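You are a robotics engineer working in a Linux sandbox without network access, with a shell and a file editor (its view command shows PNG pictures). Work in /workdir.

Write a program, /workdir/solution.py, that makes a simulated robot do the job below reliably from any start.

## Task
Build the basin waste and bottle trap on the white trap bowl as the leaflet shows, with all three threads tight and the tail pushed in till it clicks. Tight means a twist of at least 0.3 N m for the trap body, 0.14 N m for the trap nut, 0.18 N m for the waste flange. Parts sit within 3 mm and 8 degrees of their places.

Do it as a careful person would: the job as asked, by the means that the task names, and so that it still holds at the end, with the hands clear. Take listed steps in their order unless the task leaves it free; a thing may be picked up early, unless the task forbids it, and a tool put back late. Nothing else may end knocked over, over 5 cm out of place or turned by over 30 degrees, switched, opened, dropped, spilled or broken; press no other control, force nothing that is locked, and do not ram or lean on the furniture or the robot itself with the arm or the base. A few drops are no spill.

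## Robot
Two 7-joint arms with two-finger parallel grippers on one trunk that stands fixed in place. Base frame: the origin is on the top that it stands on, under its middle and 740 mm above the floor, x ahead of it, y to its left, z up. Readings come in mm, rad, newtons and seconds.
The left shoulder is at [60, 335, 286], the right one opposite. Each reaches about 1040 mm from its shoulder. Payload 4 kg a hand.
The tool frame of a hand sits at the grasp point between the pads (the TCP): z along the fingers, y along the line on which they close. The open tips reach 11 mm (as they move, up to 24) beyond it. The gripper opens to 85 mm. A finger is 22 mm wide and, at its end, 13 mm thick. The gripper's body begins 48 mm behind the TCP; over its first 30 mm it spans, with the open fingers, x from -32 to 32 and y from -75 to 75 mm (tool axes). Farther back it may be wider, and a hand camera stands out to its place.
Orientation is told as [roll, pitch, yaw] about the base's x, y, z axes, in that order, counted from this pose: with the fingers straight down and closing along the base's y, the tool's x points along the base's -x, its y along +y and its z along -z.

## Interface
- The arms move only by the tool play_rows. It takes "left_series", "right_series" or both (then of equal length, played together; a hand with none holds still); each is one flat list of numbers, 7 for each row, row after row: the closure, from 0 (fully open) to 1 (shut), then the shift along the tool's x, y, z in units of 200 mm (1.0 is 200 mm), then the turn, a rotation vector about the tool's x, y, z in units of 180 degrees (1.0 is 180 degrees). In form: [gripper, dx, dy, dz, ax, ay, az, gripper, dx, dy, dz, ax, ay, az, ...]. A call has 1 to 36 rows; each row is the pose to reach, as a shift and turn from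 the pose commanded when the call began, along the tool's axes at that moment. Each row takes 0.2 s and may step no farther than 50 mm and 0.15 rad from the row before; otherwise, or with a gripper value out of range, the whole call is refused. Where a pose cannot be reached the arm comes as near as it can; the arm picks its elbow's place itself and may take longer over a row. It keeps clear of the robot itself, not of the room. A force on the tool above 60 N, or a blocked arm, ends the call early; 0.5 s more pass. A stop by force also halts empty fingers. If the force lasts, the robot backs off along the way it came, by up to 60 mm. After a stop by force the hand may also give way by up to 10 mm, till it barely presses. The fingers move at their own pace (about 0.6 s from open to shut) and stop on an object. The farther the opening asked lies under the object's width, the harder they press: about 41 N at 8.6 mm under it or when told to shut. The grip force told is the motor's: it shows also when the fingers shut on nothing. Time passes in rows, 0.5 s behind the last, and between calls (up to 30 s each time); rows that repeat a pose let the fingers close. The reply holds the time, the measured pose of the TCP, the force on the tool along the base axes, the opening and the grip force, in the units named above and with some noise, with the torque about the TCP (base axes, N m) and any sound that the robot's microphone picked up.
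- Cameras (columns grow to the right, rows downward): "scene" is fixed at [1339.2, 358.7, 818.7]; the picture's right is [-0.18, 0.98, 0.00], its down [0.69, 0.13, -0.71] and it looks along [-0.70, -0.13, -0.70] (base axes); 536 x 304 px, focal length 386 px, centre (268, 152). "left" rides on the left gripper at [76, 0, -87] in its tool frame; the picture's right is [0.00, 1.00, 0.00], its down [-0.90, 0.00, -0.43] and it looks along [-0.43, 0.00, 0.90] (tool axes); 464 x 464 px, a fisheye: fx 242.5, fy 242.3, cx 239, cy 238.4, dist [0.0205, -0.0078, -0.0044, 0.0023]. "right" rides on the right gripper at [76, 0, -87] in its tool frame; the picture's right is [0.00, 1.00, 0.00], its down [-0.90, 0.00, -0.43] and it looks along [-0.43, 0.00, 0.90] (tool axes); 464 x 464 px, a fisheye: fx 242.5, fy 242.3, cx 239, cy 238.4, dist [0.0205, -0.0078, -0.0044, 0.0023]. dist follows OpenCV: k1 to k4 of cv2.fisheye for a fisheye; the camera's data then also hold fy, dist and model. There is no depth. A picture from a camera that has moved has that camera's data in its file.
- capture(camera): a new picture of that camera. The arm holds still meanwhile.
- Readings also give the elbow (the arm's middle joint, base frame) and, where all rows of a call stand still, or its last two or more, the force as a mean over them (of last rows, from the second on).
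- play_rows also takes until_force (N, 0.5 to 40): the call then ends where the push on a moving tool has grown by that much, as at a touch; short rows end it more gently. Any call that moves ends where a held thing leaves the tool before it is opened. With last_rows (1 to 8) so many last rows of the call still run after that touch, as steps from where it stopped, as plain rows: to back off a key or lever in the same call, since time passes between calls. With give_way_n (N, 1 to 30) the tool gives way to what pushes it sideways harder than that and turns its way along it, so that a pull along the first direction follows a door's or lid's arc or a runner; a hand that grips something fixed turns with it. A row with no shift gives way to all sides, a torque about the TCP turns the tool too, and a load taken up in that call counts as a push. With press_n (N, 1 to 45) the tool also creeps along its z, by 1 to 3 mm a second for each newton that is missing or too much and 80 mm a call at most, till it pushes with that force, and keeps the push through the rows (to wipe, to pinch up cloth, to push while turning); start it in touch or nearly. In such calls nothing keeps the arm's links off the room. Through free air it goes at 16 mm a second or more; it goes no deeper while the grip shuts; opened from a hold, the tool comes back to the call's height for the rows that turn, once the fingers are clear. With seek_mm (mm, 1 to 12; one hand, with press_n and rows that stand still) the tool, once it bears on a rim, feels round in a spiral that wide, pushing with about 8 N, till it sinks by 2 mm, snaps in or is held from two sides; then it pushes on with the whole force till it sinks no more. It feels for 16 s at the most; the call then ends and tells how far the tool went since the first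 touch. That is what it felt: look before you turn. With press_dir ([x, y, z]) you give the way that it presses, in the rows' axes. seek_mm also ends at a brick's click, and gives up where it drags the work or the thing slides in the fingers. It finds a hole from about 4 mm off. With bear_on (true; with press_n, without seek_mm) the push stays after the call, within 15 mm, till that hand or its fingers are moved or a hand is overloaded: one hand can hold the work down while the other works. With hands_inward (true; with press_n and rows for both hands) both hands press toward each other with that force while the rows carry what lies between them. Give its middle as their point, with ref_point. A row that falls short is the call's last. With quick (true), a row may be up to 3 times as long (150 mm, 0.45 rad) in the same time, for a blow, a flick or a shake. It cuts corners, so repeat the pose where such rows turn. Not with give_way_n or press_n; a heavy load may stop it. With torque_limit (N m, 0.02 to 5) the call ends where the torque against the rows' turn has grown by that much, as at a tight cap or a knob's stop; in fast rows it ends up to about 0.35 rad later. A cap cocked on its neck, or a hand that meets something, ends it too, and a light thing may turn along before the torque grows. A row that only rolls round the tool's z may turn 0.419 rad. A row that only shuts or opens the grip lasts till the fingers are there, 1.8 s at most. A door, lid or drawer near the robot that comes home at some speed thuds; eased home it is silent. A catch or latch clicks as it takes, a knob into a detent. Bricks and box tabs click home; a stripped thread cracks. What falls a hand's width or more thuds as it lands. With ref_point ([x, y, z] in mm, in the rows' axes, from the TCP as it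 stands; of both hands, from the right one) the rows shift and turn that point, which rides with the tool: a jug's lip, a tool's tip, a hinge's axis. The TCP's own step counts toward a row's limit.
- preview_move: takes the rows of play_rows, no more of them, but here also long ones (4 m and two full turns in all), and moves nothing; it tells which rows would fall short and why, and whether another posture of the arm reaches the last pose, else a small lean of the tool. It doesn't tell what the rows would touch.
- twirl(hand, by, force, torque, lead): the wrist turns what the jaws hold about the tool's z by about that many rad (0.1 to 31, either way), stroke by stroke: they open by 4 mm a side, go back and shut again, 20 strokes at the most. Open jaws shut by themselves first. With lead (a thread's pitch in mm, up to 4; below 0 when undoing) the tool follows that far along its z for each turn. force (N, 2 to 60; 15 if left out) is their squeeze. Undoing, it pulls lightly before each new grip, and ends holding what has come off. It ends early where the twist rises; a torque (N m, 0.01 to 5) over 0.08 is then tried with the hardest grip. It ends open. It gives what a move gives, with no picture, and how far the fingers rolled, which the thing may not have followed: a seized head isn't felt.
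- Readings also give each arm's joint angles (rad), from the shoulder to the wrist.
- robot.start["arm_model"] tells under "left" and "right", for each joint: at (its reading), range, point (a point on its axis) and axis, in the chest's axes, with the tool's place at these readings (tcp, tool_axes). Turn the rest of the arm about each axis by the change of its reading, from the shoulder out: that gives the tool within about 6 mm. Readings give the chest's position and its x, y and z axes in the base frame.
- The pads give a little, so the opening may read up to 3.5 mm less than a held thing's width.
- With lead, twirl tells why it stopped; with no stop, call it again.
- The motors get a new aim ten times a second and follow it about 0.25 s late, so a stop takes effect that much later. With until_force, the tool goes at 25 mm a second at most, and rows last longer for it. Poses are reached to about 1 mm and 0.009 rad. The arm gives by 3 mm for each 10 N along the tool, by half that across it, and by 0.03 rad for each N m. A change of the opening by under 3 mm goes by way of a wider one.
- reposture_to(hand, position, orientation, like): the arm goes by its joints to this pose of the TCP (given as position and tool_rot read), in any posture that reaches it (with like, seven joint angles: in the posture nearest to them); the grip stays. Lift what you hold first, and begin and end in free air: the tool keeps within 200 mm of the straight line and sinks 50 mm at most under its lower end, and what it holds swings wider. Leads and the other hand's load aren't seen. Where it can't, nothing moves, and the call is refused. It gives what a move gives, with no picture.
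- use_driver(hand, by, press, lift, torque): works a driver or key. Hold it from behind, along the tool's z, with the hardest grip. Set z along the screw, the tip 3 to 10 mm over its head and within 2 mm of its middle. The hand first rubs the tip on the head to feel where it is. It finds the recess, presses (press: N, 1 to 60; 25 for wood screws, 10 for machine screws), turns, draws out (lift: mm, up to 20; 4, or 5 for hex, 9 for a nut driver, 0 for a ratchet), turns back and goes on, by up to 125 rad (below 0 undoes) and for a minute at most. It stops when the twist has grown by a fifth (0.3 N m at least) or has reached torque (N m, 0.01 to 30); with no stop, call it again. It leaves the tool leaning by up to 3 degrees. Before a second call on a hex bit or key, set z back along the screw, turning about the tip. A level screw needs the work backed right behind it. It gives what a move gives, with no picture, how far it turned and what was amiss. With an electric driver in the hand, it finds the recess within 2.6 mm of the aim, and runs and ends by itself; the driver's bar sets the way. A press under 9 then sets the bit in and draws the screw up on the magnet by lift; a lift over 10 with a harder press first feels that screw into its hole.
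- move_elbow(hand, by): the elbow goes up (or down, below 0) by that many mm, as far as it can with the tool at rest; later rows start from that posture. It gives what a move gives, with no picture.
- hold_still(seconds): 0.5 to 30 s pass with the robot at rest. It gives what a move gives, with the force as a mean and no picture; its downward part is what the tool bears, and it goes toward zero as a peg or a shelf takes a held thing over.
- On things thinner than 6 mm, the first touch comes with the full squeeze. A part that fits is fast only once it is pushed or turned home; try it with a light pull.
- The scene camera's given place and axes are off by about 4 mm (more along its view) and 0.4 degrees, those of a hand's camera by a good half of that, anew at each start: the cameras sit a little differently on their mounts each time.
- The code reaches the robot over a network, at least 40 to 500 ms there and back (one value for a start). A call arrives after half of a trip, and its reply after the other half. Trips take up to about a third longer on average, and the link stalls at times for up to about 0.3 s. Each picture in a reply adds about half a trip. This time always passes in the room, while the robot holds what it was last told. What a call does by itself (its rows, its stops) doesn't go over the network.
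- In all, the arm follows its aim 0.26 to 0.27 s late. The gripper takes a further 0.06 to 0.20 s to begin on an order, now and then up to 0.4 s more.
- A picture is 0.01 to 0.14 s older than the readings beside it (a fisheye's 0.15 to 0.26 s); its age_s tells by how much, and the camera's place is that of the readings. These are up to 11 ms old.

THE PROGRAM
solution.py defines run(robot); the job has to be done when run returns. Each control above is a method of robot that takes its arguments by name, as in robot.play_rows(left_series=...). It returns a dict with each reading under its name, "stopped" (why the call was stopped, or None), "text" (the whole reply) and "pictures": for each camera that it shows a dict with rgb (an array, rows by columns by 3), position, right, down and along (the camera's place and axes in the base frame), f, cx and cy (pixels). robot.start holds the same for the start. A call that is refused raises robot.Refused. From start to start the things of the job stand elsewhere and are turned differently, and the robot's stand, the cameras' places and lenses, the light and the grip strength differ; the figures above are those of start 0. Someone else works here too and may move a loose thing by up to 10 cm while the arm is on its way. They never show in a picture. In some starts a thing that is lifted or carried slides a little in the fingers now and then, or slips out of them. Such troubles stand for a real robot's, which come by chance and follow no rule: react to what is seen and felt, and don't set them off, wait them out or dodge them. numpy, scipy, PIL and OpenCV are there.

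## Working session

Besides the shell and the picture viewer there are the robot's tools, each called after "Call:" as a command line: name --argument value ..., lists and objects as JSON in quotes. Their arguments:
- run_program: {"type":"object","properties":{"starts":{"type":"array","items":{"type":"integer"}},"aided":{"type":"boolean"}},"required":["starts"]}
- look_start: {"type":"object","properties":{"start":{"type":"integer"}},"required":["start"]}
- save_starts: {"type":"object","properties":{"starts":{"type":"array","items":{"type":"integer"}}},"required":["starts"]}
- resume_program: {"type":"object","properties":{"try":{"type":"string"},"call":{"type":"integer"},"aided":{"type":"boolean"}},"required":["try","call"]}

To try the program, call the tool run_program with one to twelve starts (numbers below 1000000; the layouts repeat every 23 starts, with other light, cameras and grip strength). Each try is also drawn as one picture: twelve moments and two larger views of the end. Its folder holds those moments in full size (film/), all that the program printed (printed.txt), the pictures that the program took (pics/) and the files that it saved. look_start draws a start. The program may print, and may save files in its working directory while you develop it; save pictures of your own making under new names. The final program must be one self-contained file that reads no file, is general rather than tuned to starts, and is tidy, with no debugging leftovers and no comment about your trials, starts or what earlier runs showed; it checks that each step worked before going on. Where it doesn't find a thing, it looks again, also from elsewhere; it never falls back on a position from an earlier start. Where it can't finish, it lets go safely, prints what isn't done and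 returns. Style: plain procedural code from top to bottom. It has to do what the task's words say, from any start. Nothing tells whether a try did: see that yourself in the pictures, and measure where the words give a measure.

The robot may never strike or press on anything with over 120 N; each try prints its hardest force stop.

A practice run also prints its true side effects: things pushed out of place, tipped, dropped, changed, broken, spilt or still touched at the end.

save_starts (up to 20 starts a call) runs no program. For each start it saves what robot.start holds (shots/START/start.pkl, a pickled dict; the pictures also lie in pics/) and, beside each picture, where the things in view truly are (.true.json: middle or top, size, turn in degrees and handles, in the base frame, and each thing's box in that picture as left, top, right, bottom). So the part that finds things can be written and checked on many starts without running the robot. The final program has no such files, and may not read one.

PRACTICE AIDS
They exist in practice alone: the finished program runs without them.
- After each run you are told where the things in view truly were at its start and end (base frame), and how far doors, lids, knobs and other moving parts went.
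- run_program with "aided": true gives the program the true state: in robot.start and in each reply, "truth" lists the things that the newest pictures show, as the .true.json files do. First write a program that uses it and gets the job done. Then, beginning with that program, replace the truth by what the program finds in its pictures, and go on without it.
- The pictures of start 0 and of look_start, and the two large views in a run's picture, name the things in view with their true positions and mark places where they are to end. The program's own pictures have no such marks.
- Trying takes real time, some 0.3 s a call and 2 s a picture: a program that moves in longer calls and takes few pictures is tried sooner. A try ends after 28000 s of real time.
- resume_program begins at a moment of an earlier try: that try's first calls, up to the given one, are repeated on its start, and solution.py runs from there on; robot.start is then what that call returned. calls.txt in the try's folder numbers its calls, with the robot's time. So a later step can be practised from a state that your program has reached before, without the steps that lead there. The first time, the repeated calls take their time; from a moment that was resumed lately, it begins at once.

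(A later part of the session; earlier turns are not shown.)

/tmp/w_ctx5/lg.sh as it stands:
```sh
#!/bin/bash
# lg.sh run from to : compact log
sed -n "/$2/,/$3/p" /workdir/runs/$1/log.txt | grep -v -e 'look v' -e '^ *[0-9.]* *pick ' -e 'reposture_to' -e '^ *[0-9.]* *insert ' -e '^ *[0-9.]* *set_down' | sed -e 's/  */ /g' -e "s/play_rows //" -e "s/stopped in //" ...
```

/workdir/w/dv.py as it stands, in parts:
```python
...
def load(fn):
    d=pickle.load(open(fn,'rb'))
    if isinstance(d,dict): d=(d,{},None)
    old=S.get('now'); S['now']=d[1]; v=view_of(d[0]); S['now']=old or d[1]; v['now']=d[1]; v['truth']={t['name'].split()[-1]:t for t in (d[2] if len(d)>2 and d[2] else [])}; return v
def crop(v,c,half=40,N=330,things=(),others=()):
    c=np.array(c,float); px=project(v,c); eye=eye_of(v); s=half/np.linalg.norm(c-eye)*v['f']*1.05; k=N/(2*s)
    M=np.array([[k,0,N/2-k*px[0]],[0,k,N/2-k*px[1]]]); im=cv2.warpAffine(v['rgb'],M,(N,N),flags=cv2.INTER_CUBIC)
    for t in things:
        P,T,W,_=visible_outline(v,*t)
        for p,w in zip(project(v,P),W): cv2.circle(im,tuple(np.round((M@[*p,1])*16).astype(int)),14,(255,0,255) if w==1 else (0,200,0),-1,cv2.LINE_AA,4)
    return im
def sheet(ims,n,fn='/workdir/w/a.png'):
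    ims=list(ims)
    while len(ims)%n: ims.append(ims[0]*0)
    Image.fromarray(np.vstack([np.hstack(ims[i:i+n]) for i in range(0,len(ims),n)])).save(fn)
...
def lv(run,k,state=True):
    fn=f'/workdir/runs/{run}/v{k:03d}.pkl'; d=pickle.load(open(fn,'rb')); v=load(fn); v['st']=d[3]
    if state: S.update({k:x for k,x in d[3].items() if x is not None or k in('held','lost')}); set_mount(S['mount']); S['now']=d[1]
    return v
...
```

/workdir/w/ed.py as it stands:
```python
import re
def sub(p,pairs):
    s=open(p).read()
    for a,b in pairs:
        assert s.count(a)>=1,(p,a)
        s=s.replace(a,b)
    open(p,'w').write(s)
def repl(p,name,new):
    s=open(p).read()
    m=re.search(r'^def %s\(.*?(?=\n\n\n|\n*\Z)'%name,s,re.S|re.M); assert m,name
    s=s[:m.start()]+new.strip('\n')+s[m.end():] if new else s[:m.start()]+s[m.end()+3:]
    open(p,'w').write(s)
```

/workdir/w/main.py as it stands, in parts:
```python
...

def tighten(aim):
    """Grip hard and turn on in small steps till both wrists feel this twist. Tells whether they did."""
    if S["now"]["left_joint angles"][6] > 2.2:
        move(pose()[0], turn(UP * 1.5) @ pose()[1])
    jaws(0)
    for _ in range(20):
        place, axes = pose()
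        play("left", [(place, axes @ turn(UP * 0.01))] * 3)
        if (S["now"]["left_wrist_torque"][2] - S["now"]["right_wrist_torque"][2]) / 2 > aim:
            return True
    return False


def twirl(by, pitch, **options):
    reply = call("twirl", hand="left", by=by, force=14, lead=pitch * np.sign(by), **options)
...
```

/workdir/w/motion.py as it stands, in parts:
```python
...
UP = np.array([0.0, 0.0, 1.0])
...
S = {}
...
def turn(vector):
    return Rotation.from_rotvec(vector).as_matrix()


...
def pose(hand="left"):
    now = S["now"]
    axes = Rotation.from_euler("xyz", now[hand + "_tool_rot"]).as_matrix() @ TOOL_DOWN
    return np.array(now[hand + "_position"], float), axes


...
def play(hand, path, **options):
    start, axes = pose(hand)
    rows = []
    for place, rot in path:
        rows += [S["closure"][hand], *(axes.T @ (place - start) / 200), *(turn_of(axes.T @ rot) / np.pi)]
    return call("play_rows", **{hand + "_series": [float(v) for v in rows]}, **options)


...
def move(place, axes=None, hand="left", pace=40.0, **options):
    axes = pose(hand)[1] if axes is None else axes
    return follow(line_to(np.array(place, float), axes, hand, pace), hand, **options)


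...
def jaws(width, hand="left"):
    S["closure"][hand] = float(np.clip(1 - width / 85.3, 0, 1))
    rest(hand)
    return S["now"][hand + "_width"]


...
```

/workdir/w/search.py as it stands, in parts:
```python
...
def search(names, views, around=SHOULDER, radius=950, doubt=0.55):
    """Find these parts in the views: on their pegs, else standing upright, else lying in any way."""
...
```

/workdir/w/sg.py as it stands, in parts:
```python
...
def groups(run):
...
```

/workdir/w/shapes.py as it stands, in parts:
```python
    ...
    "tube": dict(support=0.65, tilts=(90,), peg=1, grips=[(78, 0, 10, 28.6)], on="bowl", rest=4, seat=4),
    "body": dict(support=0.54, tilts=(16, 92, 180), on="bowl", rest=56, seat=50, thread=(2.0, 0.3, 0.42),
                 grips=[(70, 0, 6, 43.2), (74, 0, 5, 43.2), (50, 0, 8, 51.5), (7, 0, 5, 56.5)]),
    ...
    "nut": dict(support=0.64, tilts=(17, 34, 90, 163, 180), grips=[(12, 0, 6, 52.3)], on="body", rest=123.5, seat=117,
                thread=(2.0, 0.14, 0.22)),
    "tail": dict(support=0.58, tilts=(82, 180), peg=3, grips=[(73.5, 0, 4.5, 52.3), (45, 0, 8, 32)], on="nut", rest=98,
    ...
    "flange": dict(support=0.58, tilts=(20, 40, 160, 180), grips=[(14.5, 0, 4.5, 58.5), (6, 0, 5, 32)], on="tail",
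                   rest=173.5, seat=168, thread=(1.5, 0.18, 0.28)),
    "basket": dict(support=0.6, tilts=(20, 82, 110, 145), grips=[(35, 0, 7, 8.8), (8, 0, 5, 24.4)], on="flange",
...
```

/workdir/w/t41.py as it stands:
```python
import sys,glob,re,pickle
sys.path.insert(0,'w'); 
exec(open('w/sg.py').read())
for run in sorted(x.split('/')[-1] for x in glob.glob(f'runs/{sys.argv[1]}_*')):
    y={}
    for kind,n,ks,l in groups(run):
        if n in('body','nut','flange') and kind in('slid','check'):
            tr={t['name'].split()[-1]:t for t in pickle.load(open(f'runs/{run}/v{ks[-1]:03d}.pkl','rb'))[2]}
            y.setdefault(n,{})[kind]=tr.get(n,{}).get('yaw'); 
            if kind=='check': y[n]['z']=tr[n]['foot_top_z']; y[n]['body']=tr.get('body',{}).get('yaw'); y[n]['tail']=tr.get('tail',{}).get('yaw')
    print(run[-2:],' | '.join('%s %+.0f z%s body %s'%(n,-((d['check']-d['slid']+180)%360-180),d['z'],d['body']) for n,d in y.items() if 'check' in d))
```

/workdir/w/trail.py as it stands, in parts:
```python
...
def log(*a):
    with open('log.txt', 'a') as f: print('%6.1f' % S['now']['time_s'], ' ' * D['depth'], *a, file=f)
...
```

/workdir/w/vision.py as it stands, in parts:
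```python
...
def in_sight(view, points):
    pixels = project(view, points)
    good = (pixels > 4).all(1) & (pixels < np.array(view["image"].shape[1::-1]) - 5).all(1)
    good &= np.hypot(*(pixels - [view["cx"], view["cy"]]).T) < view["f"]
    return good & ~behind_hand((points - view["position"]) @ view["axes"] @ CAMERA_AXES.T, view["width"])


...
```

Call:
run_program --starts '[83,84,85,86,87,88,89,90,91,92]' --aided true

```text
start 83: the program ran to its end; ended at 1130 s after 567 calls; force stops 0; side effects: none; picture: runs/023_start83/film.png
truly, at the start (base frame, mm): trap bowl middle [819.0, 504.0, 30.0], turned 52.0 degrees; bowl seal middle [509.0, 231.0, 26.0], turned 43.0 degrees; dip tube middle [402.0, 335.0, 69.0], turned 43.0 degrees; compression washer middle [455.0, 282.0, 19.0], turned -81.0 degrees; basin gasket middle [633.0, 345.0, 27.0], turned 43.0 degrees; hair basket middle [721.0, 518.0, 21.0], turned -109.0 degrees; waste cover middle [715.0, 315.0, 13.0], turned -131.0 degrees; trap body middle [465.0, 142.0, 39.0], turned -73.0 degrees; trap nut middle [390.0, 241.0, 11.0], turned -102.0 degrees; waste tail middle [576.0, 497.0, 64.0], turned 43.0 degrees; waste flange middle [513.0, 393.0, 24.0], turned -168.0 degrees; trap leaflet middle [480.0, 706.0, 133.0], turned 41.0 degrees; trap kit board middle [544.0, 370.0, 16.0], turned 43.0 degrees
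truly, at the end (base frame, mm): trap bowl middle [400.0, 20.0, 30.0], turned -29.0 degrees; bowl seal middle [400.0, 21.0, 48.0], turned 87.0 degrees; basin gasket middle [399.0, 21.0, 177.0], turned -42.0 degrees; waste cover middle [400.0, 20.0, 206.0], turned -141.0 degrees; trap body middle [397.0, 10.0, 89.0], turned -106.0 degrees; trap nut middle [400.0, 20.0, 128.0], turned -126.0 degrees; waste tail middle [400.0, 20.0, 138.0], turned -41.0 degrees; waste flange middle [400.0, 20.0, 177.0], turned -175.0 degrees; clip pack middle [281.0, 16.0, 9.0], turned 49.0 degrees; olive pack middle [203.0, 94.0, 9.0], turned 49.0 degrees; trap kit board middle [544.0, 370.0, 16.0], turned 43.0 degrees
The trap is built.

start 84: the program ran to its end; ended at 1249 s after 602 calls; force stops 0; side effects: none; picture: runs/023_start84/film.png
truly, at the start (base frame, mm): trap bowl middle [700.0, 583.0, 30.0], turned -5.0 degrees; bowl seal middle [517.0, 217.0, 26.0], turned 47.0 degrees; dip tube middle [401.0, 313.0, 69.0], turned 47.0 degrees; compression washer middle [644.0, 244.0, 5.0], turned 157.0 degrees; basin gasket middle [631.0, 340.0, 27.0], turned 47.0 degrees; hair basket middle [693.0, 282.0, 21.0], turned -4.0 degrees; waste cover middle [541.0, 142.0, 13.0], turned -148.0 degrees; trap body middle [754.0, 462.0, 26.0], turned -40.0 degrees; trap nut middle [457.0, 379.0, 25.0], turned -113.0 degrees; waste tail middle [563.0, 488.0, 64.0], turned 47.0 degrees; waste flange middle [785.0, 532.0, 9.0], turned 62.0 degrees; trap leaflet middle [501.0, 726.0, 133.0], turned 49.0 degrees; trap kit board middle [541.0, 358.0, 16.0], turned 47.0 degrees
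truly, at the end (base frame, mm): trap bowl middle [408.0, 30.0, 30.0], turned -84.0 degrees; bowl seal middle [408.0, 30.0, 48.0], turned 98.0 degrees; basin gasket middle [407.0, 30.0, 177.0], turned -38.0 degrees; hair basket middle [408.0, 30.0, 187.0], turned -89.0 degrees; waste cover middle [408.0, 30.0, 206.0], turned 127.0 degrees; trap body middle [412.0, 40.0, 89.0], turned 67.0 degrees; trap nut middle [408.0, 30.0, 128.0], turned -109.0 degrees; waste tail middle [408.0, 30.0, 138.0], turned -38.0 degrees; waste flange middle [408.0, 30.0, 177.0], turned 113.0 degrees; clip pack middle [281.0, 16.0, 9.0], turned 49.0 degrees; olive pack middle [203.0, 94.0, 9.0], turned 49.0 degrees; trap kit board middle [541.0, 358.0, 16.0], turned 47.0 degrees
The trap is built.

start 85: the program ran to its end; ended at 245 s after 139 calls; force stops 0; side effects: none; picture: runs/023_start85/film.png
truly, at the start (base frame, mm): trap bowl middle [821.0, 598.0, 30.0], turned 54.0 degrees; bowl seal middle [555.0, 251.0, 26.0], turned 45.0 degrees; dip tube middle [444.0, 351.0, 69.0], turned 45.0 degrees; compression washer middle [729.0, 609.0, 5.0], turned -37.0 degrees; basin gasket middle [674.0, 370.0, 27.0], turned 45.0 degrees; hair basket middle [451.0, 250.0, 21.0], turned 135.0 degrees; waste cover middle [594.0, 194.0, 13.0], turned 45.0 degrees; trap body middle [536.0, 456.0, 53.0], turned -137.0 degrees; trap nut middle [496.0, 211.0, 18.0], turned -49.0 degrees; waste tail middle [612.0, 520.0, 64.0], turned 45.0 degrees; waste flange middle [369.0, 401.0, 9.0], turned -50.0 degrees; trap leaflet middle [486.0, 712.0, 133.0], turned 48.0 degrees; trap kit board middle [585.0, 391.0, 16.0], turned 45.0 degrees
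truly, at the end (base frame, mm): trap bowl middle [356.0, 18.0, 28.0], turned -37.0 degrees; bowl seal middle [555.0, 251.0, 26.0], turned 45.0 degrees; dip tube middle [444.0, 351.0, 69.0], turned 45.0 degrees; compression washer middle [729.0, 609.0, 5.0], turned -37.0 degrees; basin gasket middle [674.0, 370.0, 27.0], turned 45.0 degrees; hair basket middle [451.0, 250.0, 21.0], turned 135.0 degrees; waste cover middle [594.0, 194.0, 13.0], turned 45.0 degrees; trap body middle [536.0, 456.0, 53.0], turned -137.0 degrees; trap nut middle [496.0, 211.0, 18.0], turned -49.0 degrees; waste tail middle [612.0, 520.0, 64.0], turned 45.0 degrees; waste flange middle [369.0, 401.0, 9.0], turned -50.0 degrees; clip pack middle [315.0, 52.0, 9.0], turned 50.0 degrees; olive pack middle [239.0, 129.0, 9.0], turned 49.0 degrees; trap kit board middle [585.0, 391.0, 16.0], turned 45.0 degrees
Not done, still to be fitted: bowl, seal, tube, body, washer, nut, tail, gasket, flange, basket, cover

start 86: the program ran to its end; ended at 699 s after 281 calls; force stops 0; side effects: none; picture: runs/023_start86/film.png
truly, at the start (base frame, mm): trap bowl middle [726.0, 601.0, 30.0], turned -9.0 degrees; bowl seal middle [520.0, 216.0, 26.0], turned 45.0 degrees; dip tube middle [408.0, 316.0, 69.0], turned 45.0 degrees; compression washer middle [661.0, 516.0, 5.0], turned -96.0 degrees; basin gasket middle [639.0, 335.0, 27.0], turned 45.0 degrees; hair basket middle [830.0, 504.0, 21.0], turned 12.0 degrees; waste cover middle [684.0, 282.0, 13.0], turned 47.0 degrees; trap body middle [325.0, 156.0, 25.0], turned -76.0 degrees; trap nut middle [521.0, 388.0, 25.0], turned -110.0 degrees; waste tail middle [576.0, 484.0, 64.0], turned 45.0 degrees; waste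 flange middle [574.0, 284.0, 23.0], turned -31.0 degrees; trap leaflet middle [419.0, 607.0, 133.0], turned 37.0 degrees; trap kit board middle [550.0, 356.0, 16.0], turned 45.0 degrees
truly, at the end (base frame, mm): trap bowl middle [411.0, 31.0, 30.0], turned -21.0 degrees; bowl seal middle [411.0, 32.0, 48.0], turned 110.0 degrees; dip tube middle [411.0, 32.0, 49.0], turned -40.0 degrees; compression washer middle [661.0, 516.0, 5.0], turned -96.0 degrees; basin gasket middle [639.0, 335.0, 27.0], turned 45.0 degrees; hair basket middle [830.0, 504.0, 21.0], turned 12.0 degrees; waste cover middle [684.0, 282.0, 13.0], turned 47.0 degrees; trap body middle [325.0, 156.0, 25.0], turned -76.0 degrees; trap nut middle [521.0, 388.0, 25.0], turned -110.0 degrees; waste tail middle [576.0, 484.0, 64.0], turned 45.0 degrees; waste flange middle [574.0, 284.0, 23.0], turned -31.0 degrees; clip pack middle [281.0, 16.0, 9.0], turned 49.0 degrees; olive pack middle [203.0, 94.0, 9.0], turned 49.0 degrees; trap kit board middle [550.0, 356.0, 16.0], turned 45.0 degrees; trap leaflet middle [419.0, 607.0, 133.0], turned 37.0 degrees
Not done, still to be fitted: body, washer, nut, tail, gasket, flange, basket, cover

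start 87: the program ran to its end; ended at 1336 s after 637 calls; force stops 0; side effects: none; picture: runs/023_start87/film.png
truly, at the start (base frame, mm): trap bowl middle [806.0, 550.0, 30.0], turned -46.0 degrees; bowl seal middle [525.0, 209.0, 26.0], turned 46.0 degrees; dip tube middle [412.0, 309.0, 69.0], turned 46.0 degrees; compression washer middle [558.0, 155.0, 5.0], turned -108.0 degrees; basin gasket middle [642.0, 329.0, 27.0], turned 46.0 degrees; hair basket middle [625.0, 202.0, 21.0], turned -115.0 degrees; waste cover middle [739.0, 446.0, 13.0], turned 128.0 degrees; trap body middle [697.0, 574.0, 39.0], turned -101.0 degrees; trap nut middle [758.0, 357.0, 18.0], turned -146.0 degrees; waste tail middle [579.0, 478.0, 64.0], turned 46.0 degrees; waste flange middle [320.0, 335.0, 9.0], turned 93.0 degrees; trap leaflet middle [486.0, 648.0, 133.0], turned 45.0 degrees; trap kit board middle [553.0, 350.0, 16.0], turned 46.0 degrees
truly, at the end (base frame, mm): trap bowl middle [409.0, 30.0, 30.0], turned -109.0 degrees; bowl seal middle [409.0, 30.0, 48.0], turned 89.0 degrees; basin gasket middle [409.0, 31.0, 177.0], turned -39.0 degrees; waste cover middle [409.0, 31.0, 206.0], turned 44.0 degrees; trap body middle [404.0, 21.0, 89.0], turned -119.0 degrees; trap nut middle [409.0, 30.0, 128.0], turned -29.0 degrees; waste tail middle [409.0, 30.0, 138.0], turned -40.0 degrees; waste flange middle [409.0, 30.0, 177.0], turned 162.0 degrees; clip pack middle [281.0, 16.0, 9.0], turned 49.0 degrees; olive pack middle [203.0, 94.0, 9.0], turned 49.0 degrees; trap kit board middle [553.0, 350.0, 16.0], turned 46.0 degrees; trap leaflet middle [486.0, 648.0, 133.0], turned 45.0 degrees
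The trap is built.

start 88: the program ran to its end; ended at 1268 s after 582 calls; force stops 0; side effects: none; picture: runs/023_start88/film.png
truly, at the start (base frame, mm): trap bowl middle [730.0, 517.0, 30.0], turned 70.0 degrees; bowl seal middle [520.0, 216.0, 26.0], turned 45.0 degrees; dip tube middle [408.0, 316.0, 69.0], turned 45.0 degrees; compression washer middle [661.0, 590.0, 5.0], turned 12.0 degrees; basin gasket middle [639.0, 335.0, 27.0], turned 45.0 degrees; hair basket middle [579.0, 177.0, 21.0], turned 77.0 degrees; waste cover middle [742.0, 329.0, 13.0], turned 152.0 degrees; trap body middle [694.0, 270.0, 39.0], turned -48.0 degrees; trap nut middle [326.0, 364.0, 11.0], turned -94.0 degrees; waste tail middle [576.0, 484.0, 64.0], turned 45.0 degrees; waste flange middle [540.0, 337.0, 26.0], turned 45.0 degrees; trap leaflet middle [421.0, 648.0, 133.0], turned 48.0 degrees; trap kit board middle [550.0, 356.0, 16.0], turned 45.0 degrees
truly, at the end (base frame, mm): trap bowl middle [409.0, 31.0, 30.0], turned 60.0 degrees; bowl seal middle [409.0, 32.0, 48.0], turned 80.0 degrees; basin gasket middle [409.0, 31.0, 177.0], turned -38.0 degrees; hair basket middle [410.0, 31.0, 187.0], turned -8.0 degrees; waste cover middle [410.0, 32.0, 206.0], turned 68.0 degrees; trap body middle [412.0, 21.0, 89.0], turned -73.0 degrees; trap nut middle [409.0, 31.0, 128.0], turned -130.0 degrees; waste tail middle [409.0, 31.0, 138.0], turned -39.0 degrees; waste flange middle [409.0, 31.0, 177.0], turned 44.0 degrees; clip pack middle [281.0, 16.0, 9.0], turned 49.0 degrees; olive pack middle [203.0, 94.0, 9.0], turned 49.0 degrees; trap kit board middle [550.0, 356.0, 16.0], turned 45.0 degrees; trap leaflet middle [421.0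, 648.0, 133.0], turned 48.0 degrees
The trap is built.

start 89: the program ran to its end; ended at 358 s after 189 calls; force stops 0; side effects: bt bowl is still touched; bt dip is still touched; picture: runs/023_start89/film.png
truly, at the start (base frame, mm): trap bowl middle [709.0, 539.0, 30.0], turned -1.0 degrees; bowl seal middle [520.0, 216.0, 26.0], turned 45.0 degrees; dip tube middle [408.0, 316.0, 69.0], turned 45.0 degrees; compression washer middle [360.0, 240.0, 5.0], turned -58.0 degrees; basin gasket middle [639.0, 335.0, 27.0], turned 45.0 degrees; hair basket middle [734.0, 299.0, 21.0], turned -19.0 degrees; waste cover middle [754.0, 622.0, 13.0], turned 146.0 degrees; trap body middle [503.0, 430.0, 53.0], turned 22.0 degrees; trap nut middle [583.0, 281.0, 25.0], turned -122.0 degrees; waste tail middle [576.0, 484.0, 64.0], turned 45.0 degrees; waste flange middle [722.0, 405.0, 23.0], turned -156.0 degrees; trap leaflet middle [482.0, 672.0, 133.0], turned 45.0 degrees; trap kit board middle [550.0, 356.0, 16.0], turned 45.0 degrees
truly, at the end (base frame, mm): trap bowl middle [408.0, 32.0, 30.0], turned 4.0 degrees; bowl seal middle [408.0, 32.0, 48.0], turned 94.0 degrees; dip tube middle [369.0, 156.0, 43.0], turned 45.0 degrees; compression washer middle [360.0, 240.0, 5.0], turned -58.0 degrees; basin gasket middle [639.0, 335.0, 27.0], turned 45.0 degrees; hair basket middle [734.0, 299.0, 21.0], turned -19.0 degrees; waste cover middle [754.0, 622.0, 13.0], turned 146.0 degrees; trap body middle [503.0, 430.0, 53.0], turned 22.0 degrees; trap nut middle [583.0, 281.0, 25.0], turned -122.0 degrees; waste tail middle [576.0, 484.0, 64.0], turned 45.0 degrees; waste flange middle [722.0, 405.0, 23.0], turned -156.0 degrees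; clip pack middle [281.0, 16.0, 9.0], turned 49.0 degrees; olive pack middle [203.0, 94.0, 9.0], turned 49.0 degrees; trap kit board middle [550.0, 356.0, 16.0], turned 45.0 degrees
A move was refused: row 8 steps farther than a row can; nothing moved
CRASH "]:
       ~~~~^^^^^^^^^^^^^^^^^^^^^^^^^^^^^^^
  File "solution.py", line 124, in play
    return call("play_rows", **{hand + "_series": [float(v) for v in rows]}, **options)
  File "solution.py", line 1514, in call
    r = _call(name, **a); D['calls'] += 1
  File "solution.py", line 58, in call
    reply = getattr(S["robot"], name)(**arguments)
    return self._answer()
           ~~~~~~~~~~~~^^
Refused: row 8 steps farther than a row can; nothing moved

start 90: the program ran to its end; ended at 1090 s after 517 calls; force stops 0; side effects: none; picture: runs/023_start90/film.png
truly, at the start (base frame, mm): trap bowl middle [826.0, 482.0, 30.0], turned 111.0 degrees; bowl seal middle [520.0, 216.0, 26.0], turned 45.0 degrees; dip tube middle [408.0, 316.0, 69.0], turned 45.0 degrees; compression washer middle [631.0, 249.0, 12.0], turned -66.0 degrees; basin gasket middle [639.0, 335.0, 27.0], turned 45.0 degrees; hair basket middle [776.0, 430.0, 16.0], turned 129.0 degrees; waste cover middle [658.0, 528.0, 13.0], turned 56.0 degrees; trap body middle [326.0, 302.0, 39.0], turned 147.0 degrees; trap nut middle [746.0, 305.0, 11.0], turned -148.0 degrees; waste tail middle [576.0, 484.0, 64.0], turned 45.0 degrees; waste flange middle [549.0, 130.0, 9.0], turned -8.0 degrees; trap leaflet middle [444.0, 611.0, 133.0], turned 39.0 degrees; trap kit board middle [550.0, 356.0, 16.0], turned 45.0 degrees
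truly, at the end (base frame, mm): trap bowl middle [410.0, 31.0, 30.0], turned 85.0 degrees; bowl seal middle [410.0, 30.0, 48.0], turned 95.0 degrees; basin gasket middle [410.0, 30.0, 177.0], turned -40.0 degrees; waste cover middle [411.0, 31.0, 206.0], turned -30.0 degrees; trap body middle [401.0, 37.0, 89.0], turned 142.0 degrees; trap nut middle [410.0, 31.0, 128.0], turned -144.0 degrees; waste tail middle [410.0, 31.0, 138.0], turned -40.0 degrees; waste flange middle [410.0, 31.0, 177.0], turned -14.0 degrees; clip pack middle [281.0, 16.0, 9.0], turned 49.0 degrees; olive pack middle [203.0, 94.0, 9.0], turned 49.0 degrees; trap kit board middle [550.0, 356.0, 16.0], turned 45.0 degrees; trap leaflet middle [444.0, 611.0, 133.0], turned 39.0 degrees
The trap is built.

start 91: the program ran to its end; ended at 1146 s after 538 calls; force stops 0; side effects: none; picture: runs/023_start91/film.png
truly, at the start (base frame, mm): trap bowl middle [857.0, 512.0, 30.0], turned 179.0 degrees; bowl seal middle [520.0, 216.0, 26.0], turned 45.0 degrees; dip tube middle [408.0, 316.0, 69.0], turned 45.0 degrees; compression washer middle [620.0, 201.0, 5.0], turned -168.0 degrees; basin gasket middle [639.0, 335.0, 27.0], turned 45.0 degrees; hair basket middle [687.0, 260.0, 21.0], turned 118.0 degrees; waste cover middle [741.0, 394.0, 27.0], turned -34.0 degrees; trap body middle [707.0, 495.0, 39.0], turned 60.0 degrees; trap nut middle [427.0, 168.0, 11.0], turned -150.0 degrees; waste tail middle [576.0, 484.0, 64.0], turned 45.0 degrees; waste flange middle [348.0, 368.0, 9.0], turned 169.0 degrees; trap leaflet middle [472.0, 685.0, 133.0], turned 51.0 degrees; trap kit board middle [550.0, 356.0, 16.0], turned 45.0 degrees
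truly, at the end (base frame, mm): trap bowl middle [409.0, 31.0, 30.0], turned 37.0 degrees; bowl seal middle [409.0, 31.0, 48.0], turned 95.0 degrees; basin gasket middle [408.0, 31.0, 177.0], turned -40.0 degrees; hair basket middle [409.0, 30.0, 187.0], turned 32.0 degrees; waste cover middle [409.0, 30.0, 206.0], turned -119.0 degrees; trap body middle [414.0, 40.0, 89.0], turned 58.0 degrees; trap nut middle [409.0, 31.0, 128.0], turned -146.0 degrees; waste tail middle [409.0, 31.0, 138.0], turned -40.0 degrees; waste flange middle [409.0, 31.0, 177.0], turned -104.0 degrees; clip pack middle [281.0, 16.0, 9.0], turned 49.0 degrees; olive pack middle [203.0, 94.0, 9.0], turned 49.0 degrees; trap kit board middle [550.0, 356.0, 16.0], turned 45.0 degrees; trap leaflet middle [472.0, 685.0, 133.0], turned 51.0 degrees
The trap is built.

start 92: the program ran to its end; ended at 1144 s after 502 calls; force stops 0; side effects: none; picture: runs/023_start92/film.png
truly, at the start (base frame, mm): trap bowl middle [863.0, 496.0, 30.0], turned 124.0 degrees; bowl seal middle [520.0, 216.0, 26.0], turned 45.0 degrees; dip tube middle [408.0, 316.0, 69.0], turned 45.0 degrees; compression washer middle [528.0, 160.0, 13.0], turned -110.0 degrees; basin gasket middle [639.0, 335.0, 27.0], turned 45.0 degrees; hair basket middle [726.0, 603.0, 21.0], turned -99.0 degrees; waste cover middle [500.0, 404.0, 27.0], turned 94.0 degrees; trap body middle [685.0, 270.0, 39.0], turned 60.0 degrees; trap nut middle [437.0, 251.0, 25.0], turned -125.0 degrees; waste tail middle [576.0, 484.0, 64.0], turned 45.0 degrees; waste flange middle [675.0, 511.0, 9.0], turned -138.0 degrees; trap leaflet middle [452.0, 630.0, 133.0], turned 42.0 degrees; trap kit board middle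 [550.0, 356.0, 16.0], turned 45.0 degrees
truly, at the end (base frame, mm): trap bowl middle [410.0, 33.0, 30.0], turned 65.0 degrees; bowl seal middle [411.0, 33.0, 48.0], turned 88.0 degrees; basin gasket middle [410.0, 33.0, 177.0], turned -33.0 degrees; hair basket middle [411.0, 32.0, 187.0], turned 172.0 degrees; waste cover middle [411.0, 32.0, 206.0], turned 10.0 degrees; trap body middle [417.0, 42.0, 89.0], turned 55.0 degrees; trap nut middle [410.0, 33.0, 128.0], turned -124.0 degrees; waste tail middle [410.0, 33.0, 138.0], turned -41.0 degrees; waste flange middle [410.0, 33.0, 177.0], turned -128.0 degrees; clip pack middle [281.0, 16.0, 9.0], turned 49.0 degrees; olive pack middle [203.0, 94.0, 9.0], turned 49.0 degrees; trap kit board middle [550.0, 356.0, 16.0], turned 45.0 degrees; trap leaflet middle [452.0, 630.0, 133.0], turned 42.0 degrees
The trap is built.
```

```bash
cd /workdir; python3 w/ev.py 023 400; grep -h "CURVE.*True" runs/023_*/log.txt | cut -c8-700; grep -h "CURVE nut False" runs/023_*/log.txt | cut -c8-300; python3 w/t41.py 023
```

```text
83 
84 bowl unconf; body setdown; body moved x-3.2 z-0.4 p+0; flange setdown
85 bowl LOST@120(+7s z90)
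86 body MISSING
87 nut setdown; flange unconf
88 
89 bowl moved x+0.7 z+5.3 p+0; seal moved x+0.7 z-5.1 p-0; tube LOST@280(+4s z174); tube MISSING; tube setdown*2; CRASH; tube setdown*2
90 basket setdown
91 bowl unconf; basket moved x-0.9 z-2.3 p+5; basket moved x+0.7 z+2.7 p-5
92 gasket moved x+1.4 z-4.3 p+2
    CURVE nut True 0:20 1:16 1:13 2:12 2:13 3:22 4:26 4:13 5:24 5:16 6:24 7:13 7:24 8:19 8:12 9:20 9:25 10:16 11:12 11:18 12:18 12:26 13:14 13:23 14:39 14:54 14:54 15:48 15:60 16:70 16:69 17:76 17:68 18:84 19:88 19:72 19:84 20:94 20:90 21:99 21:98 22:100 23:100 23:94 24:100 24:102 25:104 25:105 26:103 26:106 27:103 28:103 28:106 29:102 29:102 30:91 31:89 32:89 32:85 33:69 34:68 34:68 35:65 35:62 36:57 37:52 37:59 38:57 38:57 39:72 39:86 39:94 40:94 40:97 41:104 42:110 42:104 43:99 43:108 44:114 44:114 45:113 45:119 46:126 46:123 47:125 48:108 48:105 49:92 50:90
    CURVE body True 0:19 1:34 1:44 2:46 2:52 3:55 3:62 4:66 4:64 5:64 5:58 6:74 6:80 7:76 7:82 8:84 8:86 9:83 9:86 10:86 10:96 11:96 12:95 12:92 13:92 13:96 14:92 14:100 15:98 15:100 16:90 17:84 17:91 18:80 18:86 19:74 20:74 20:74 21:76 22:72 23:68 23:69 23:68 24:64 25:68 25:67 26:53 27:50 27:47 28:58 28:58 29:46 30:53 30:50 31:50 31:38 32:44 32:43 33:45 33:35 34:29 35:22 35:30 36:20 36:15 37:33 38:44 38:53 39:36 39:48 40:48 40:47 41:43 41:22 42:49 43:42 43:50 43:59 44:61 45:55 45:70 46:68 46:55 47:70 47:68 48:64 48:65 49:62 50:55 50:59
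    CURVE nut True 0:12 1:16 1:14 2:19 2:16 3:19 4:18 4:20 5:18 5:19 6:16 6:22 7:18 7:22 8:23 9:22 9:17 9:18 10:26 11:26 11:24 12:25 13:23 13:20 14:21 14:21 15:22 15:19 16:26 17:20 17:24 18:21 19:22 19:20 19:34 20:32 20:36 21:42 21:46 22:46 22:50 23:44 24:55 24:48 24:55 25:55 26:60 26:64 27:61 27:65 28:66 28:68 29:72 29:76 30:77 31:68 31:68 32:68 32:69 33:69 33:67 34:50 35:64 35:50 36:62 37:44 37:54 38:50 38:54 39:58 39:48 40:67 40:66 41:82 41:81 42:84 43:68 43:77 43:78 44:86 45:95 45:81 45:78 46:100 47:95 47:103 48:91 48:90 49:100 49:106
    CURVE nut False 0:7 1:18 1:18 2:20 2:18 3:18 4:20 4:18 5:20 5:22 6:22 6:26 7:6 8:14 8:23 9:12 9:23 10:18 10:12 11:16 11:23 12:16 12:14 13:15 14:26 14:14 15:34 15:51
    CURVE nut False 0:12 1:18 1:18 2:15 3:20 3:18 4:6 4:4 5:22 6:6 6:16 7:22 7:17 8:23 9:23 9:8 9:22 10:19 10:4 11:11 12:13 12:22 13:5 13:8 14:8 14:16 15:35 15:53
    CURVE nut False 0:12 1:16 1:18 2:20 2:16 3:18 4:14 4:19 5:21 6:16 6:18 6:24 7:24 8:22 8:25 9:16 10:25 10:18 10:18 11:24 12:24 12:23 13:25 14:18 14:20 14:20 15:46
    CURVE nut False 0:10 1:15 1:19 2:18 2:18 3:12 3:22 4:18 5:20 5:23 6:24 6:20 7:14 8:14 8:12 8:22 9:20 10:10 10:20 11:20 11:24 12:24 13:24 13:6 14:23 14:4 15:45
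    CURVE nut False 0:8 1:16 1:16 2:11 2:17 3:20 4:22 4:16 5:16 5:22 6:14 6:21 7:16 8:16 8:22 9:16 9:24 10:16 10:16 11:24 12:20 12:13 13:16 13:20 14:22 15:22 15:15 16:15 16:16 16:44
83 body +8 z[50.0, 128.0] body -77.0 | nut +30 z[117.0, 138.0] body -107.0 | flange +7 z[168.0, 186.0] body -107.0
84 body +6 z[50.0, 128.0] body 68.0 | nut +2 z[117.0, 138.0] body 67.0 | flange +7 z[168.0, 186.0] body 67.0
85 Traceback (most recent call last):
  File "/workdir/w/t41.py", line 11, in <module>
    print(run[-2:],' | '.join('%s %+.0f z%s body %s'%(n,-((d['check']-d['slid']+180)%360-180),d['z'],d['body']) for n,d in y.items() if 'check' in d))
                   ~~~~~~~~~~^^^^^^^^^^^^^^^^^^^^^^^^^^^^^^^^^^^^^^^^^^^^^^^^^^^^^^^^^^^^^^^^^^^^^^^^^^^^^^^^^^^^^^^^^^^^^^^^^^^^^^^^^^^^^^^^^^^^^^^^
  File "/workdir/w/t41.py", line 11, in <genexpr>
    print(run[-2:],' | '.join('%s %+.0f z%s body %s'%(n,-((d['check']-d['slid']+180)%360-180),d['z'],d['body']) for n,d in y.items() if 'check' in d))
                                                                      ~^^^^^^^^
KeyError: 'slid'
```

```bash
cd /workdir; cat > w/t41.py <<'E'
import sys,glob,re,pickle
exec(open('w/sg.py').read())
ON=dict(body='bowl',nut='body',flange='tail')
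W=lambda a:(a+180)%360-180
for run in sorted(x.split('/')[-1] for x in glob.glob(f'runs/{sys.argv[1]}_*')):
    rel={}
    for kind,n,ks,l in groups(run):
        tr={}
        for k in ks[-2:]: tr.update({t['name'].split()[-1]:t for t in pickle.load(open(f'runs/{run}/v{k:03d}.pkl','rb'))[2] or []})
        for a,b in ON.items():
            if a in tr and b in tr:
                d=tr[a]['yaw']-tr[b]['yaw']
                if n==a and kind=='slid': rel[a]=[d]
                elif a in rel and kind=='check' and n in('body','nut','flange','cover'): rel[a].append(-W(d-rel[a][0]))
    curves={}
    for l in open(f'runs/{run}/log.txt'):
        m=re.search(r'CURVE (\w+) \w+ (.*)',l)
        if m: curves[m[1]]=' '.join(x.split(':')[1] for x in m[2].split())
    print(run[-2:],' | '.join('%s %s %s'%(n,[int(x) for x in d[1:]],curves.get(n,'')[-(40 if n!='nut' else 11):]) for n,d in rel.items()))
E
python3 w/t41.py 023;  python3 w/t41.py 022
```

```text
83 body [8, 19, 19, 18] -8 36 44 | nut [0, 0, 0] 8 105 92 90 | flange [7, 7] 12 16 28 31
84 body [6, 7, 7, 7] 4 28 21 45 | nut [1, 1, 1] 26 14 34 51 | flange [7, 7] 15 22 20 22 24 15 24 24 18 24 32
85 
86 
87 body [17, 17, 17, 16] 0 59 61 55 70 68 55 70 68 64 65 62 55 59 | nut [0, 0, 1]  8 16 35 53 | flange [6, 6] 16 18 22 20 30
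88 body [5, 16, 16, 16] 14 28 29 36 35 35 33 40 42 42 46 | nut [1, 0, 1]  90 100 106 | flange [7, 7] 10 22 26 24 17 30
89 
90 body [8, 9, 9, 9] 0 34 52 | nut [0, 0, 0] 18 20 20 46 | flange [11, 11] 19 24 22 43
91 body [7, 8, 7, 7] 21 14 40 46 | nut [0, 1, 1] 4 6 23 4 45 | flange [8, 8] 10 23 15 31
92 body [5, 7, 7, 7] 26 33 46 | nut [-1, -1, -1] 15 15 16 44 | flange [9, 9] 11 18 22 25 36
71 body [5, 5, 6, 5]  | nut [-7, -8, -8]  | flange [7, 7] 
72 body [4, 5, 5, 5]  | nut [-9, -10, -9]  | flange [7, 7] 
73 body [9, 12, 12, 12]  | nut [0, 0, -1]  | flange [9, 9] 
74 
75 body [6, 7, 6, 6]  | nut [-9, -8, -8]  | flange [9, 9] 
76 body [5, 5, 5, 5]  | nut [-7, -7, -7]  | flange [6, 6] 
77 body [10, 10, 9, 9]  | nut [-5, -4, -5]  | flange [7, 7] 
78 body [7, 8, 8, 8]  | nut [-7, -7, -7]  | flange [7, 7] 
79 body [9, 9, 9]  | nut [-7, -7]  | flange [10] 
80 body [4, 5, 7, 7]  | nut [-8, -7, -8]  | flange [9, 10] 
81 body [6, 6, 6, 6]  | nut [-8, -8, -8]  | flange [10, 10] 
82 body [6, 6, 7, 7]  | nut [-8, -8, -8]  | flange [7, 7] 
```

```bash
cd /workdir
cat > /tmp/e.py <<'E'
exec(open('w/ed.py').read())
repl('w/main.py','tighten','''def tighten(aim):
    """Grip hard and turn on in small steps till both wrists feel this twist twice running. Tells whether they did."""
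    if S["now"]["left_joint angles"][6] > 1.7:
        move(pose()[0], turn(UP * 1.5) @ pose()[1])
    jaws(0)
    twists = [0, 0]
    for _ in range(60):
        place, axes = pose()
        play("left", [(place, axes @ turn(UP * (0.01 if max(twists[-2:]) > 0.7 * aim else 0.017)))] * 3)
        twists.append((S["now"]["left_wrist_torque"][2] - S["now"]["right_wrist_torque"][2]) / 2)
        if min(twists[-2:]) > 0.9 * aim and max(twists[-2:]) > aim or twists[-1] > 1.4 * aim:
            return True
    return False
''')
sub('w/shapes.py',[('(2.0, 0.3, 0.42)','(2.0, 0.3, 0.62)'),('(2.0, 0.14, 0.22)','(2.0, 0.14, 0.42)'),('(1.5, 0.18, 0.28)','(1.5, 0.18, 0.36)')])
E
python3 /tmp/e.py; N=30 W=190 w/lg.sh 023_start85 'add bowl' END; echo; N=45 W=170 w/lg.sh 023_start89 'add tube' END | grep -v '^ *File\|^ *~\|^ *return' 
```

```text
 48.8 add bowl #32
 48.8 grasp bowl ('[817.8 597.3 44.4]', 'yaw -165 lean 19 w 56')
 92.9 confirm bowl True m 0.89/0.82 [820.4 597.6 0.0] TRUE [821 598] z[0.0, 60.0] T0
 92.9 grasp bowl ('[817.3 596.8 44.4]', 'yaw -165 lean 19 w 56')
 112.8 picked held [-11.7 -0.5 43.5] pitch 19.1 w 55.6 world [815.3 595.8 28.8]
 112.8 landing ('[406.3 33.1 45.0]', 'lean 19')
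 120.2 > {'until_force': 8} left [406.7, 32.4, 90.7] F [-1.5, -0.1, -0.3] Mz 0.04 -0.01 w 0.1 j [0.1 0.3] row 3 : the held thing left the tool; the commanded pose is now the measured one #49
 120.2 GO FAILED [406.3 33.1 70.0] at [406.7 32.4 90.7]
 121.1 hunt bowl 0 #50
 134.8 search True cpu 10 mount [-0.36 -0.88 -0.77 -0.14 -0.24 -0.34] bowl [406.6 78.9 28.5] T90.5@127
 134.8 grasp bowl ('[383.2 112.8 35.8]', 'yaw 132 lean 40 w 56')
 158.9 confirm bowl True m 0.86/0.90 [406.0 79.2 29.4] T90.1@127 TRUE [388 103] z[-9.0, 65.0] T90
 158.9 grasp bowl ('[382.8 113.2 36.9]', 'yaw 132 lean 40 w 56')
 174.0 picked held [28.4 -0.2 30.7] pitch -52.3 w 56.2 world [402.6 88.7 57.3] T90.0@127
 174.0 landing ('[401.8 31.3 41.3]', 'lean 52')
 176.4 > {} left [384.6, 107.1, 106.0] F [-0.3, 0.6, -1.0] Mz -0.01 -0.01 w 56.2 j [0.1 3.1] left hand out of reach, approached as far as the arm can: row 7 (row 7: joint 4, 7 at its end (1 
 177.3 > {'until_force': 8} left [387.3, 104.4, 105.1] F [-0.6, -0.3, -1.0] Mz 0.0 0.02 w 56.2 j [0.2 3.1] left hand out of reach, approached as far as the arm can: row 1 (row 1: joint 4, 7 
 177.3 GO FAILED [401.8 31.3 66.3] at [387.3 104.4 105.1]
 178.1 landing ('[401.8 31.3 41.3]', 'lean 52')
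 179.5 > {} left [388.2, 102.8, 106.2] F [0.7, 0.3, -1.2] Mz 0.0 -0.01 w 56.2 j [0.3 3.1] left hand out of reach, approached as far as the arm can: row 2 (row 2: joint 4, 7 at its end (1 is 
 180.4 > {'until_force': 8} left [389.8, 100.4, 105.7] F [0.3, 0.8, -0.3] Mz 0.0 0.03 w 56.2 j [0.5 3.1] left hand out of reach, approached as far as the arm can: row 1 (row 1: joint 4, 7 at
 180.4 GO FAILED [401.8 31.3 66.3] at [389.8 100.4 105.7]
 181.3 landing ('[401.8 31.3 41.3]', 'lean 52')
 182.6 > {} left [391.4, 98.1, 107.3] F [0.0, -0.2, -1.0] Mz -0.01 -0.04 w 56.2 j [0.6 3.1] left hand out of reach, approached as far as the arm can: row 2 (row 2: joint 4, 7 at its end (1 i
 183.5 > {'until_force': 8} left [393.7, 96.0, 106.7] F [0.5, 0.3, -1.5] Mz -0.02 0.03 w 56.2 j [0.7 3.1] left hand out of reach, approached as far as the arm can: row 1 (row 1: joint 4, 7 a
 183.5 GO FAILED [401.8 31.3 66.3] at [393.7 96.0 106.7]
 184.3 landing ('[401.8 31.3 41.3]', 'lean 52')
 185.9 > {} left [395.6, 90.8, 106.5] F [-0.5, 0.9, -0.9] Mz 0.01 -0.02 w 56.2 j [1. 3.1] left hand out of reach, approached as far as the arm can: row 3 (row 3: joint 4, 7 at its end (1 is 
 187.0 > {'until_force': 8} left [398.0, 87.1, 105.0] F [-0.5, 0.6, -0.7] Mz 0.0 0.0 w 56.2 j [1.2 3.1] left hand out of reach, approached as far as the arm can: row 2 (row 2: joint 4, 7 at 
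 187.0 GO FAILED [401.8 31.3 66.3] at [398.0 87.1 105.0]

 248.8 add tube #132
 248.8 grasp tube ('[408.4 316.1 115.7]', 'yaw -105 lean 0 w 29')
 261.3 confirm tube True m 1.03/1.10 [408.3 316.0 24.0] TRUE [408 316] z[24.0, 114.0] T0
 261.3 grasp tube ('[408.3 316.0 115.7]', 'yaw -105 lean 0 w 29')
 276.2 picked held [-0.8 -0.8 92.0] pitch 0.1 w 27.9 world [408.5 315.9 53.4]
 280.1 > {} left [407.9, 30.7, 174.5] F [0.2, -0.6, 0.6] Mz 0.01 0.02 w 0.0 j [ 0.5 -0.3] row 13 : the held thing left the tool; the commanded pose is now the measured on
 280.1 GO FAILED [408.7 30.8 173.9] at [407.9 30.7 174.5]
 281.1 hunt tube 0 #150
 292.7 check tube MISSING flat m 0.16 alt m 0.34 [409.3 34.0 33.7] T12.9@91 TRUE [364 160] z[-5.0, 34.0] T90
 313.5 search True cpu 11 mount [ 1.48 1.86 6.97 -0.01 -0. 0.12] tube [333.2 191.9 13.5] T88.7@-46
 313.5 grasp tube ('[391.2 132.4 27.8]', 'yaw 134 lean 22 w 29')
 338.6 confirm tube True m 0.87/0.83 [333.1 191.4 14.2] T89.0@-45 TRUE [364 160] z[-5.0, 34.0] T90
 338.6 grasp tube ('[391.4 132.1 28.2]', 'yaw 135 lean 22 w 29')
 354.9 picked held [-72.1 -0.0 44.4] pitch 67.1 w 28.0 world [337.0 188.3 43.7] T89.1@-45
 354.9 landing ('[458.1 262.3 99.5]', 'lean 63')
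 354.9 withdraw #186
 356.9 landing ('[458.1 262.3 99.5]', 'lean 63')
 356.9 CRASH Traceback (most recent call last):
 try: _run(robot)
 withdraw()
 try: r = f(*a, **k)
 try: r = f(*a, **k)
 arrived = go(found[0] + UP * 25, found[1])
 try: r = f(*a, **k)
 if not follow(path[1:]):
 if play(hand, path[:count], **options)["stopped"]:
```

```bash
cd /workdir; grep -h "search" runs/023_start86/log.txt | sed 's/mount \[[^]]*\]//' | cut -c1-420 | head -3; python3 -c "
import json
for c in('scene','left','right'):
    for t in json.load(open(f'/workdir/shots/17/pics/000_{c}.true.json'))['things']:
        if 'body' in t['name']: print(t)"; cat > w/t44.py <<'E'
exec(open('w/dv.py').read())
run='023_start86'; ims=[]
for k in range(9):
    v=lv(run,k,False); c=np.array([325,156,25.])
    if in_sight(v,c[None])[0]: ims.append(crop(v,c,70,330)); print(k,v['position'])
sheet(ims,4)
E
python3 w/t44.py
```

```text
  52.3   search True cpu 91  bowl [726.3 601.2 0.0] | seal [520.3 216.2 24.0] | tube [408.9 316.1 24.0] | body [360.6 174.9 31.7] T93.4@-167 | washer [660.4 516.6 0.0] | nut [521.3 388.3 14.0] | tail [576.9 484.7 24.0] | gasket [639.2 334.5 24.0] | flange [574.3 283.9 14.0] | basket [830.1 504.4 0.0] | cover [684.4 282.4 0.0]
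 330.6    search True cpu 25  body [360.1 175.0 29.9] T92.9@-167
 402.1     search True cpu 44  body [360.0 175.0 30.1] T93.5@-167 | washer [660.9 516.1 -0.0] | nut [521.7 387.8 14.0] | tail [577.3 485.2 24.0] | gasket [639.0 334.3 24.0] | flange [573.6 283.6 14.0] | basket [830.5 504.8 -0.0] | cover [684.2 282.2 -0.0]
{'name': 'trap body', 'centre': [325.0, 156.0, 25.0], 'size': [78.0, 56.0, 78.0], 'yaw': -76.0, 'tilt': 93, 'foot_top_z': [-11.0, 62.0], 'box': [169, 235, 204, 271]}
{'name': 'trap body', 'centre': [325.0, 156.0, 25.0], 'size': [78.0, 56.0, 78.0], 'yaw': -76.0, 'tilt': 93, 'foot_top_z': [-11.0, 62.0], 'box': [66, 114, 120, 172]}
{'name': 'trap body', 'centre': [325.0, 156.0, 25.0], 'size': [78.0, 56.0, 78.0], 'yaw': -76.0, 'tilt': 93, 'foot_top_z': [-11.0, 62.0], 'box': [467, 87, 508, 151]}
0 [484.16 286.4  336.01]
5 [602.86 326.79 315.15]
6 [513.74 282.22 318.5 ]
7 [469.73 122.12 316.2 ]
8 [435.5   77.09 317.55]
```

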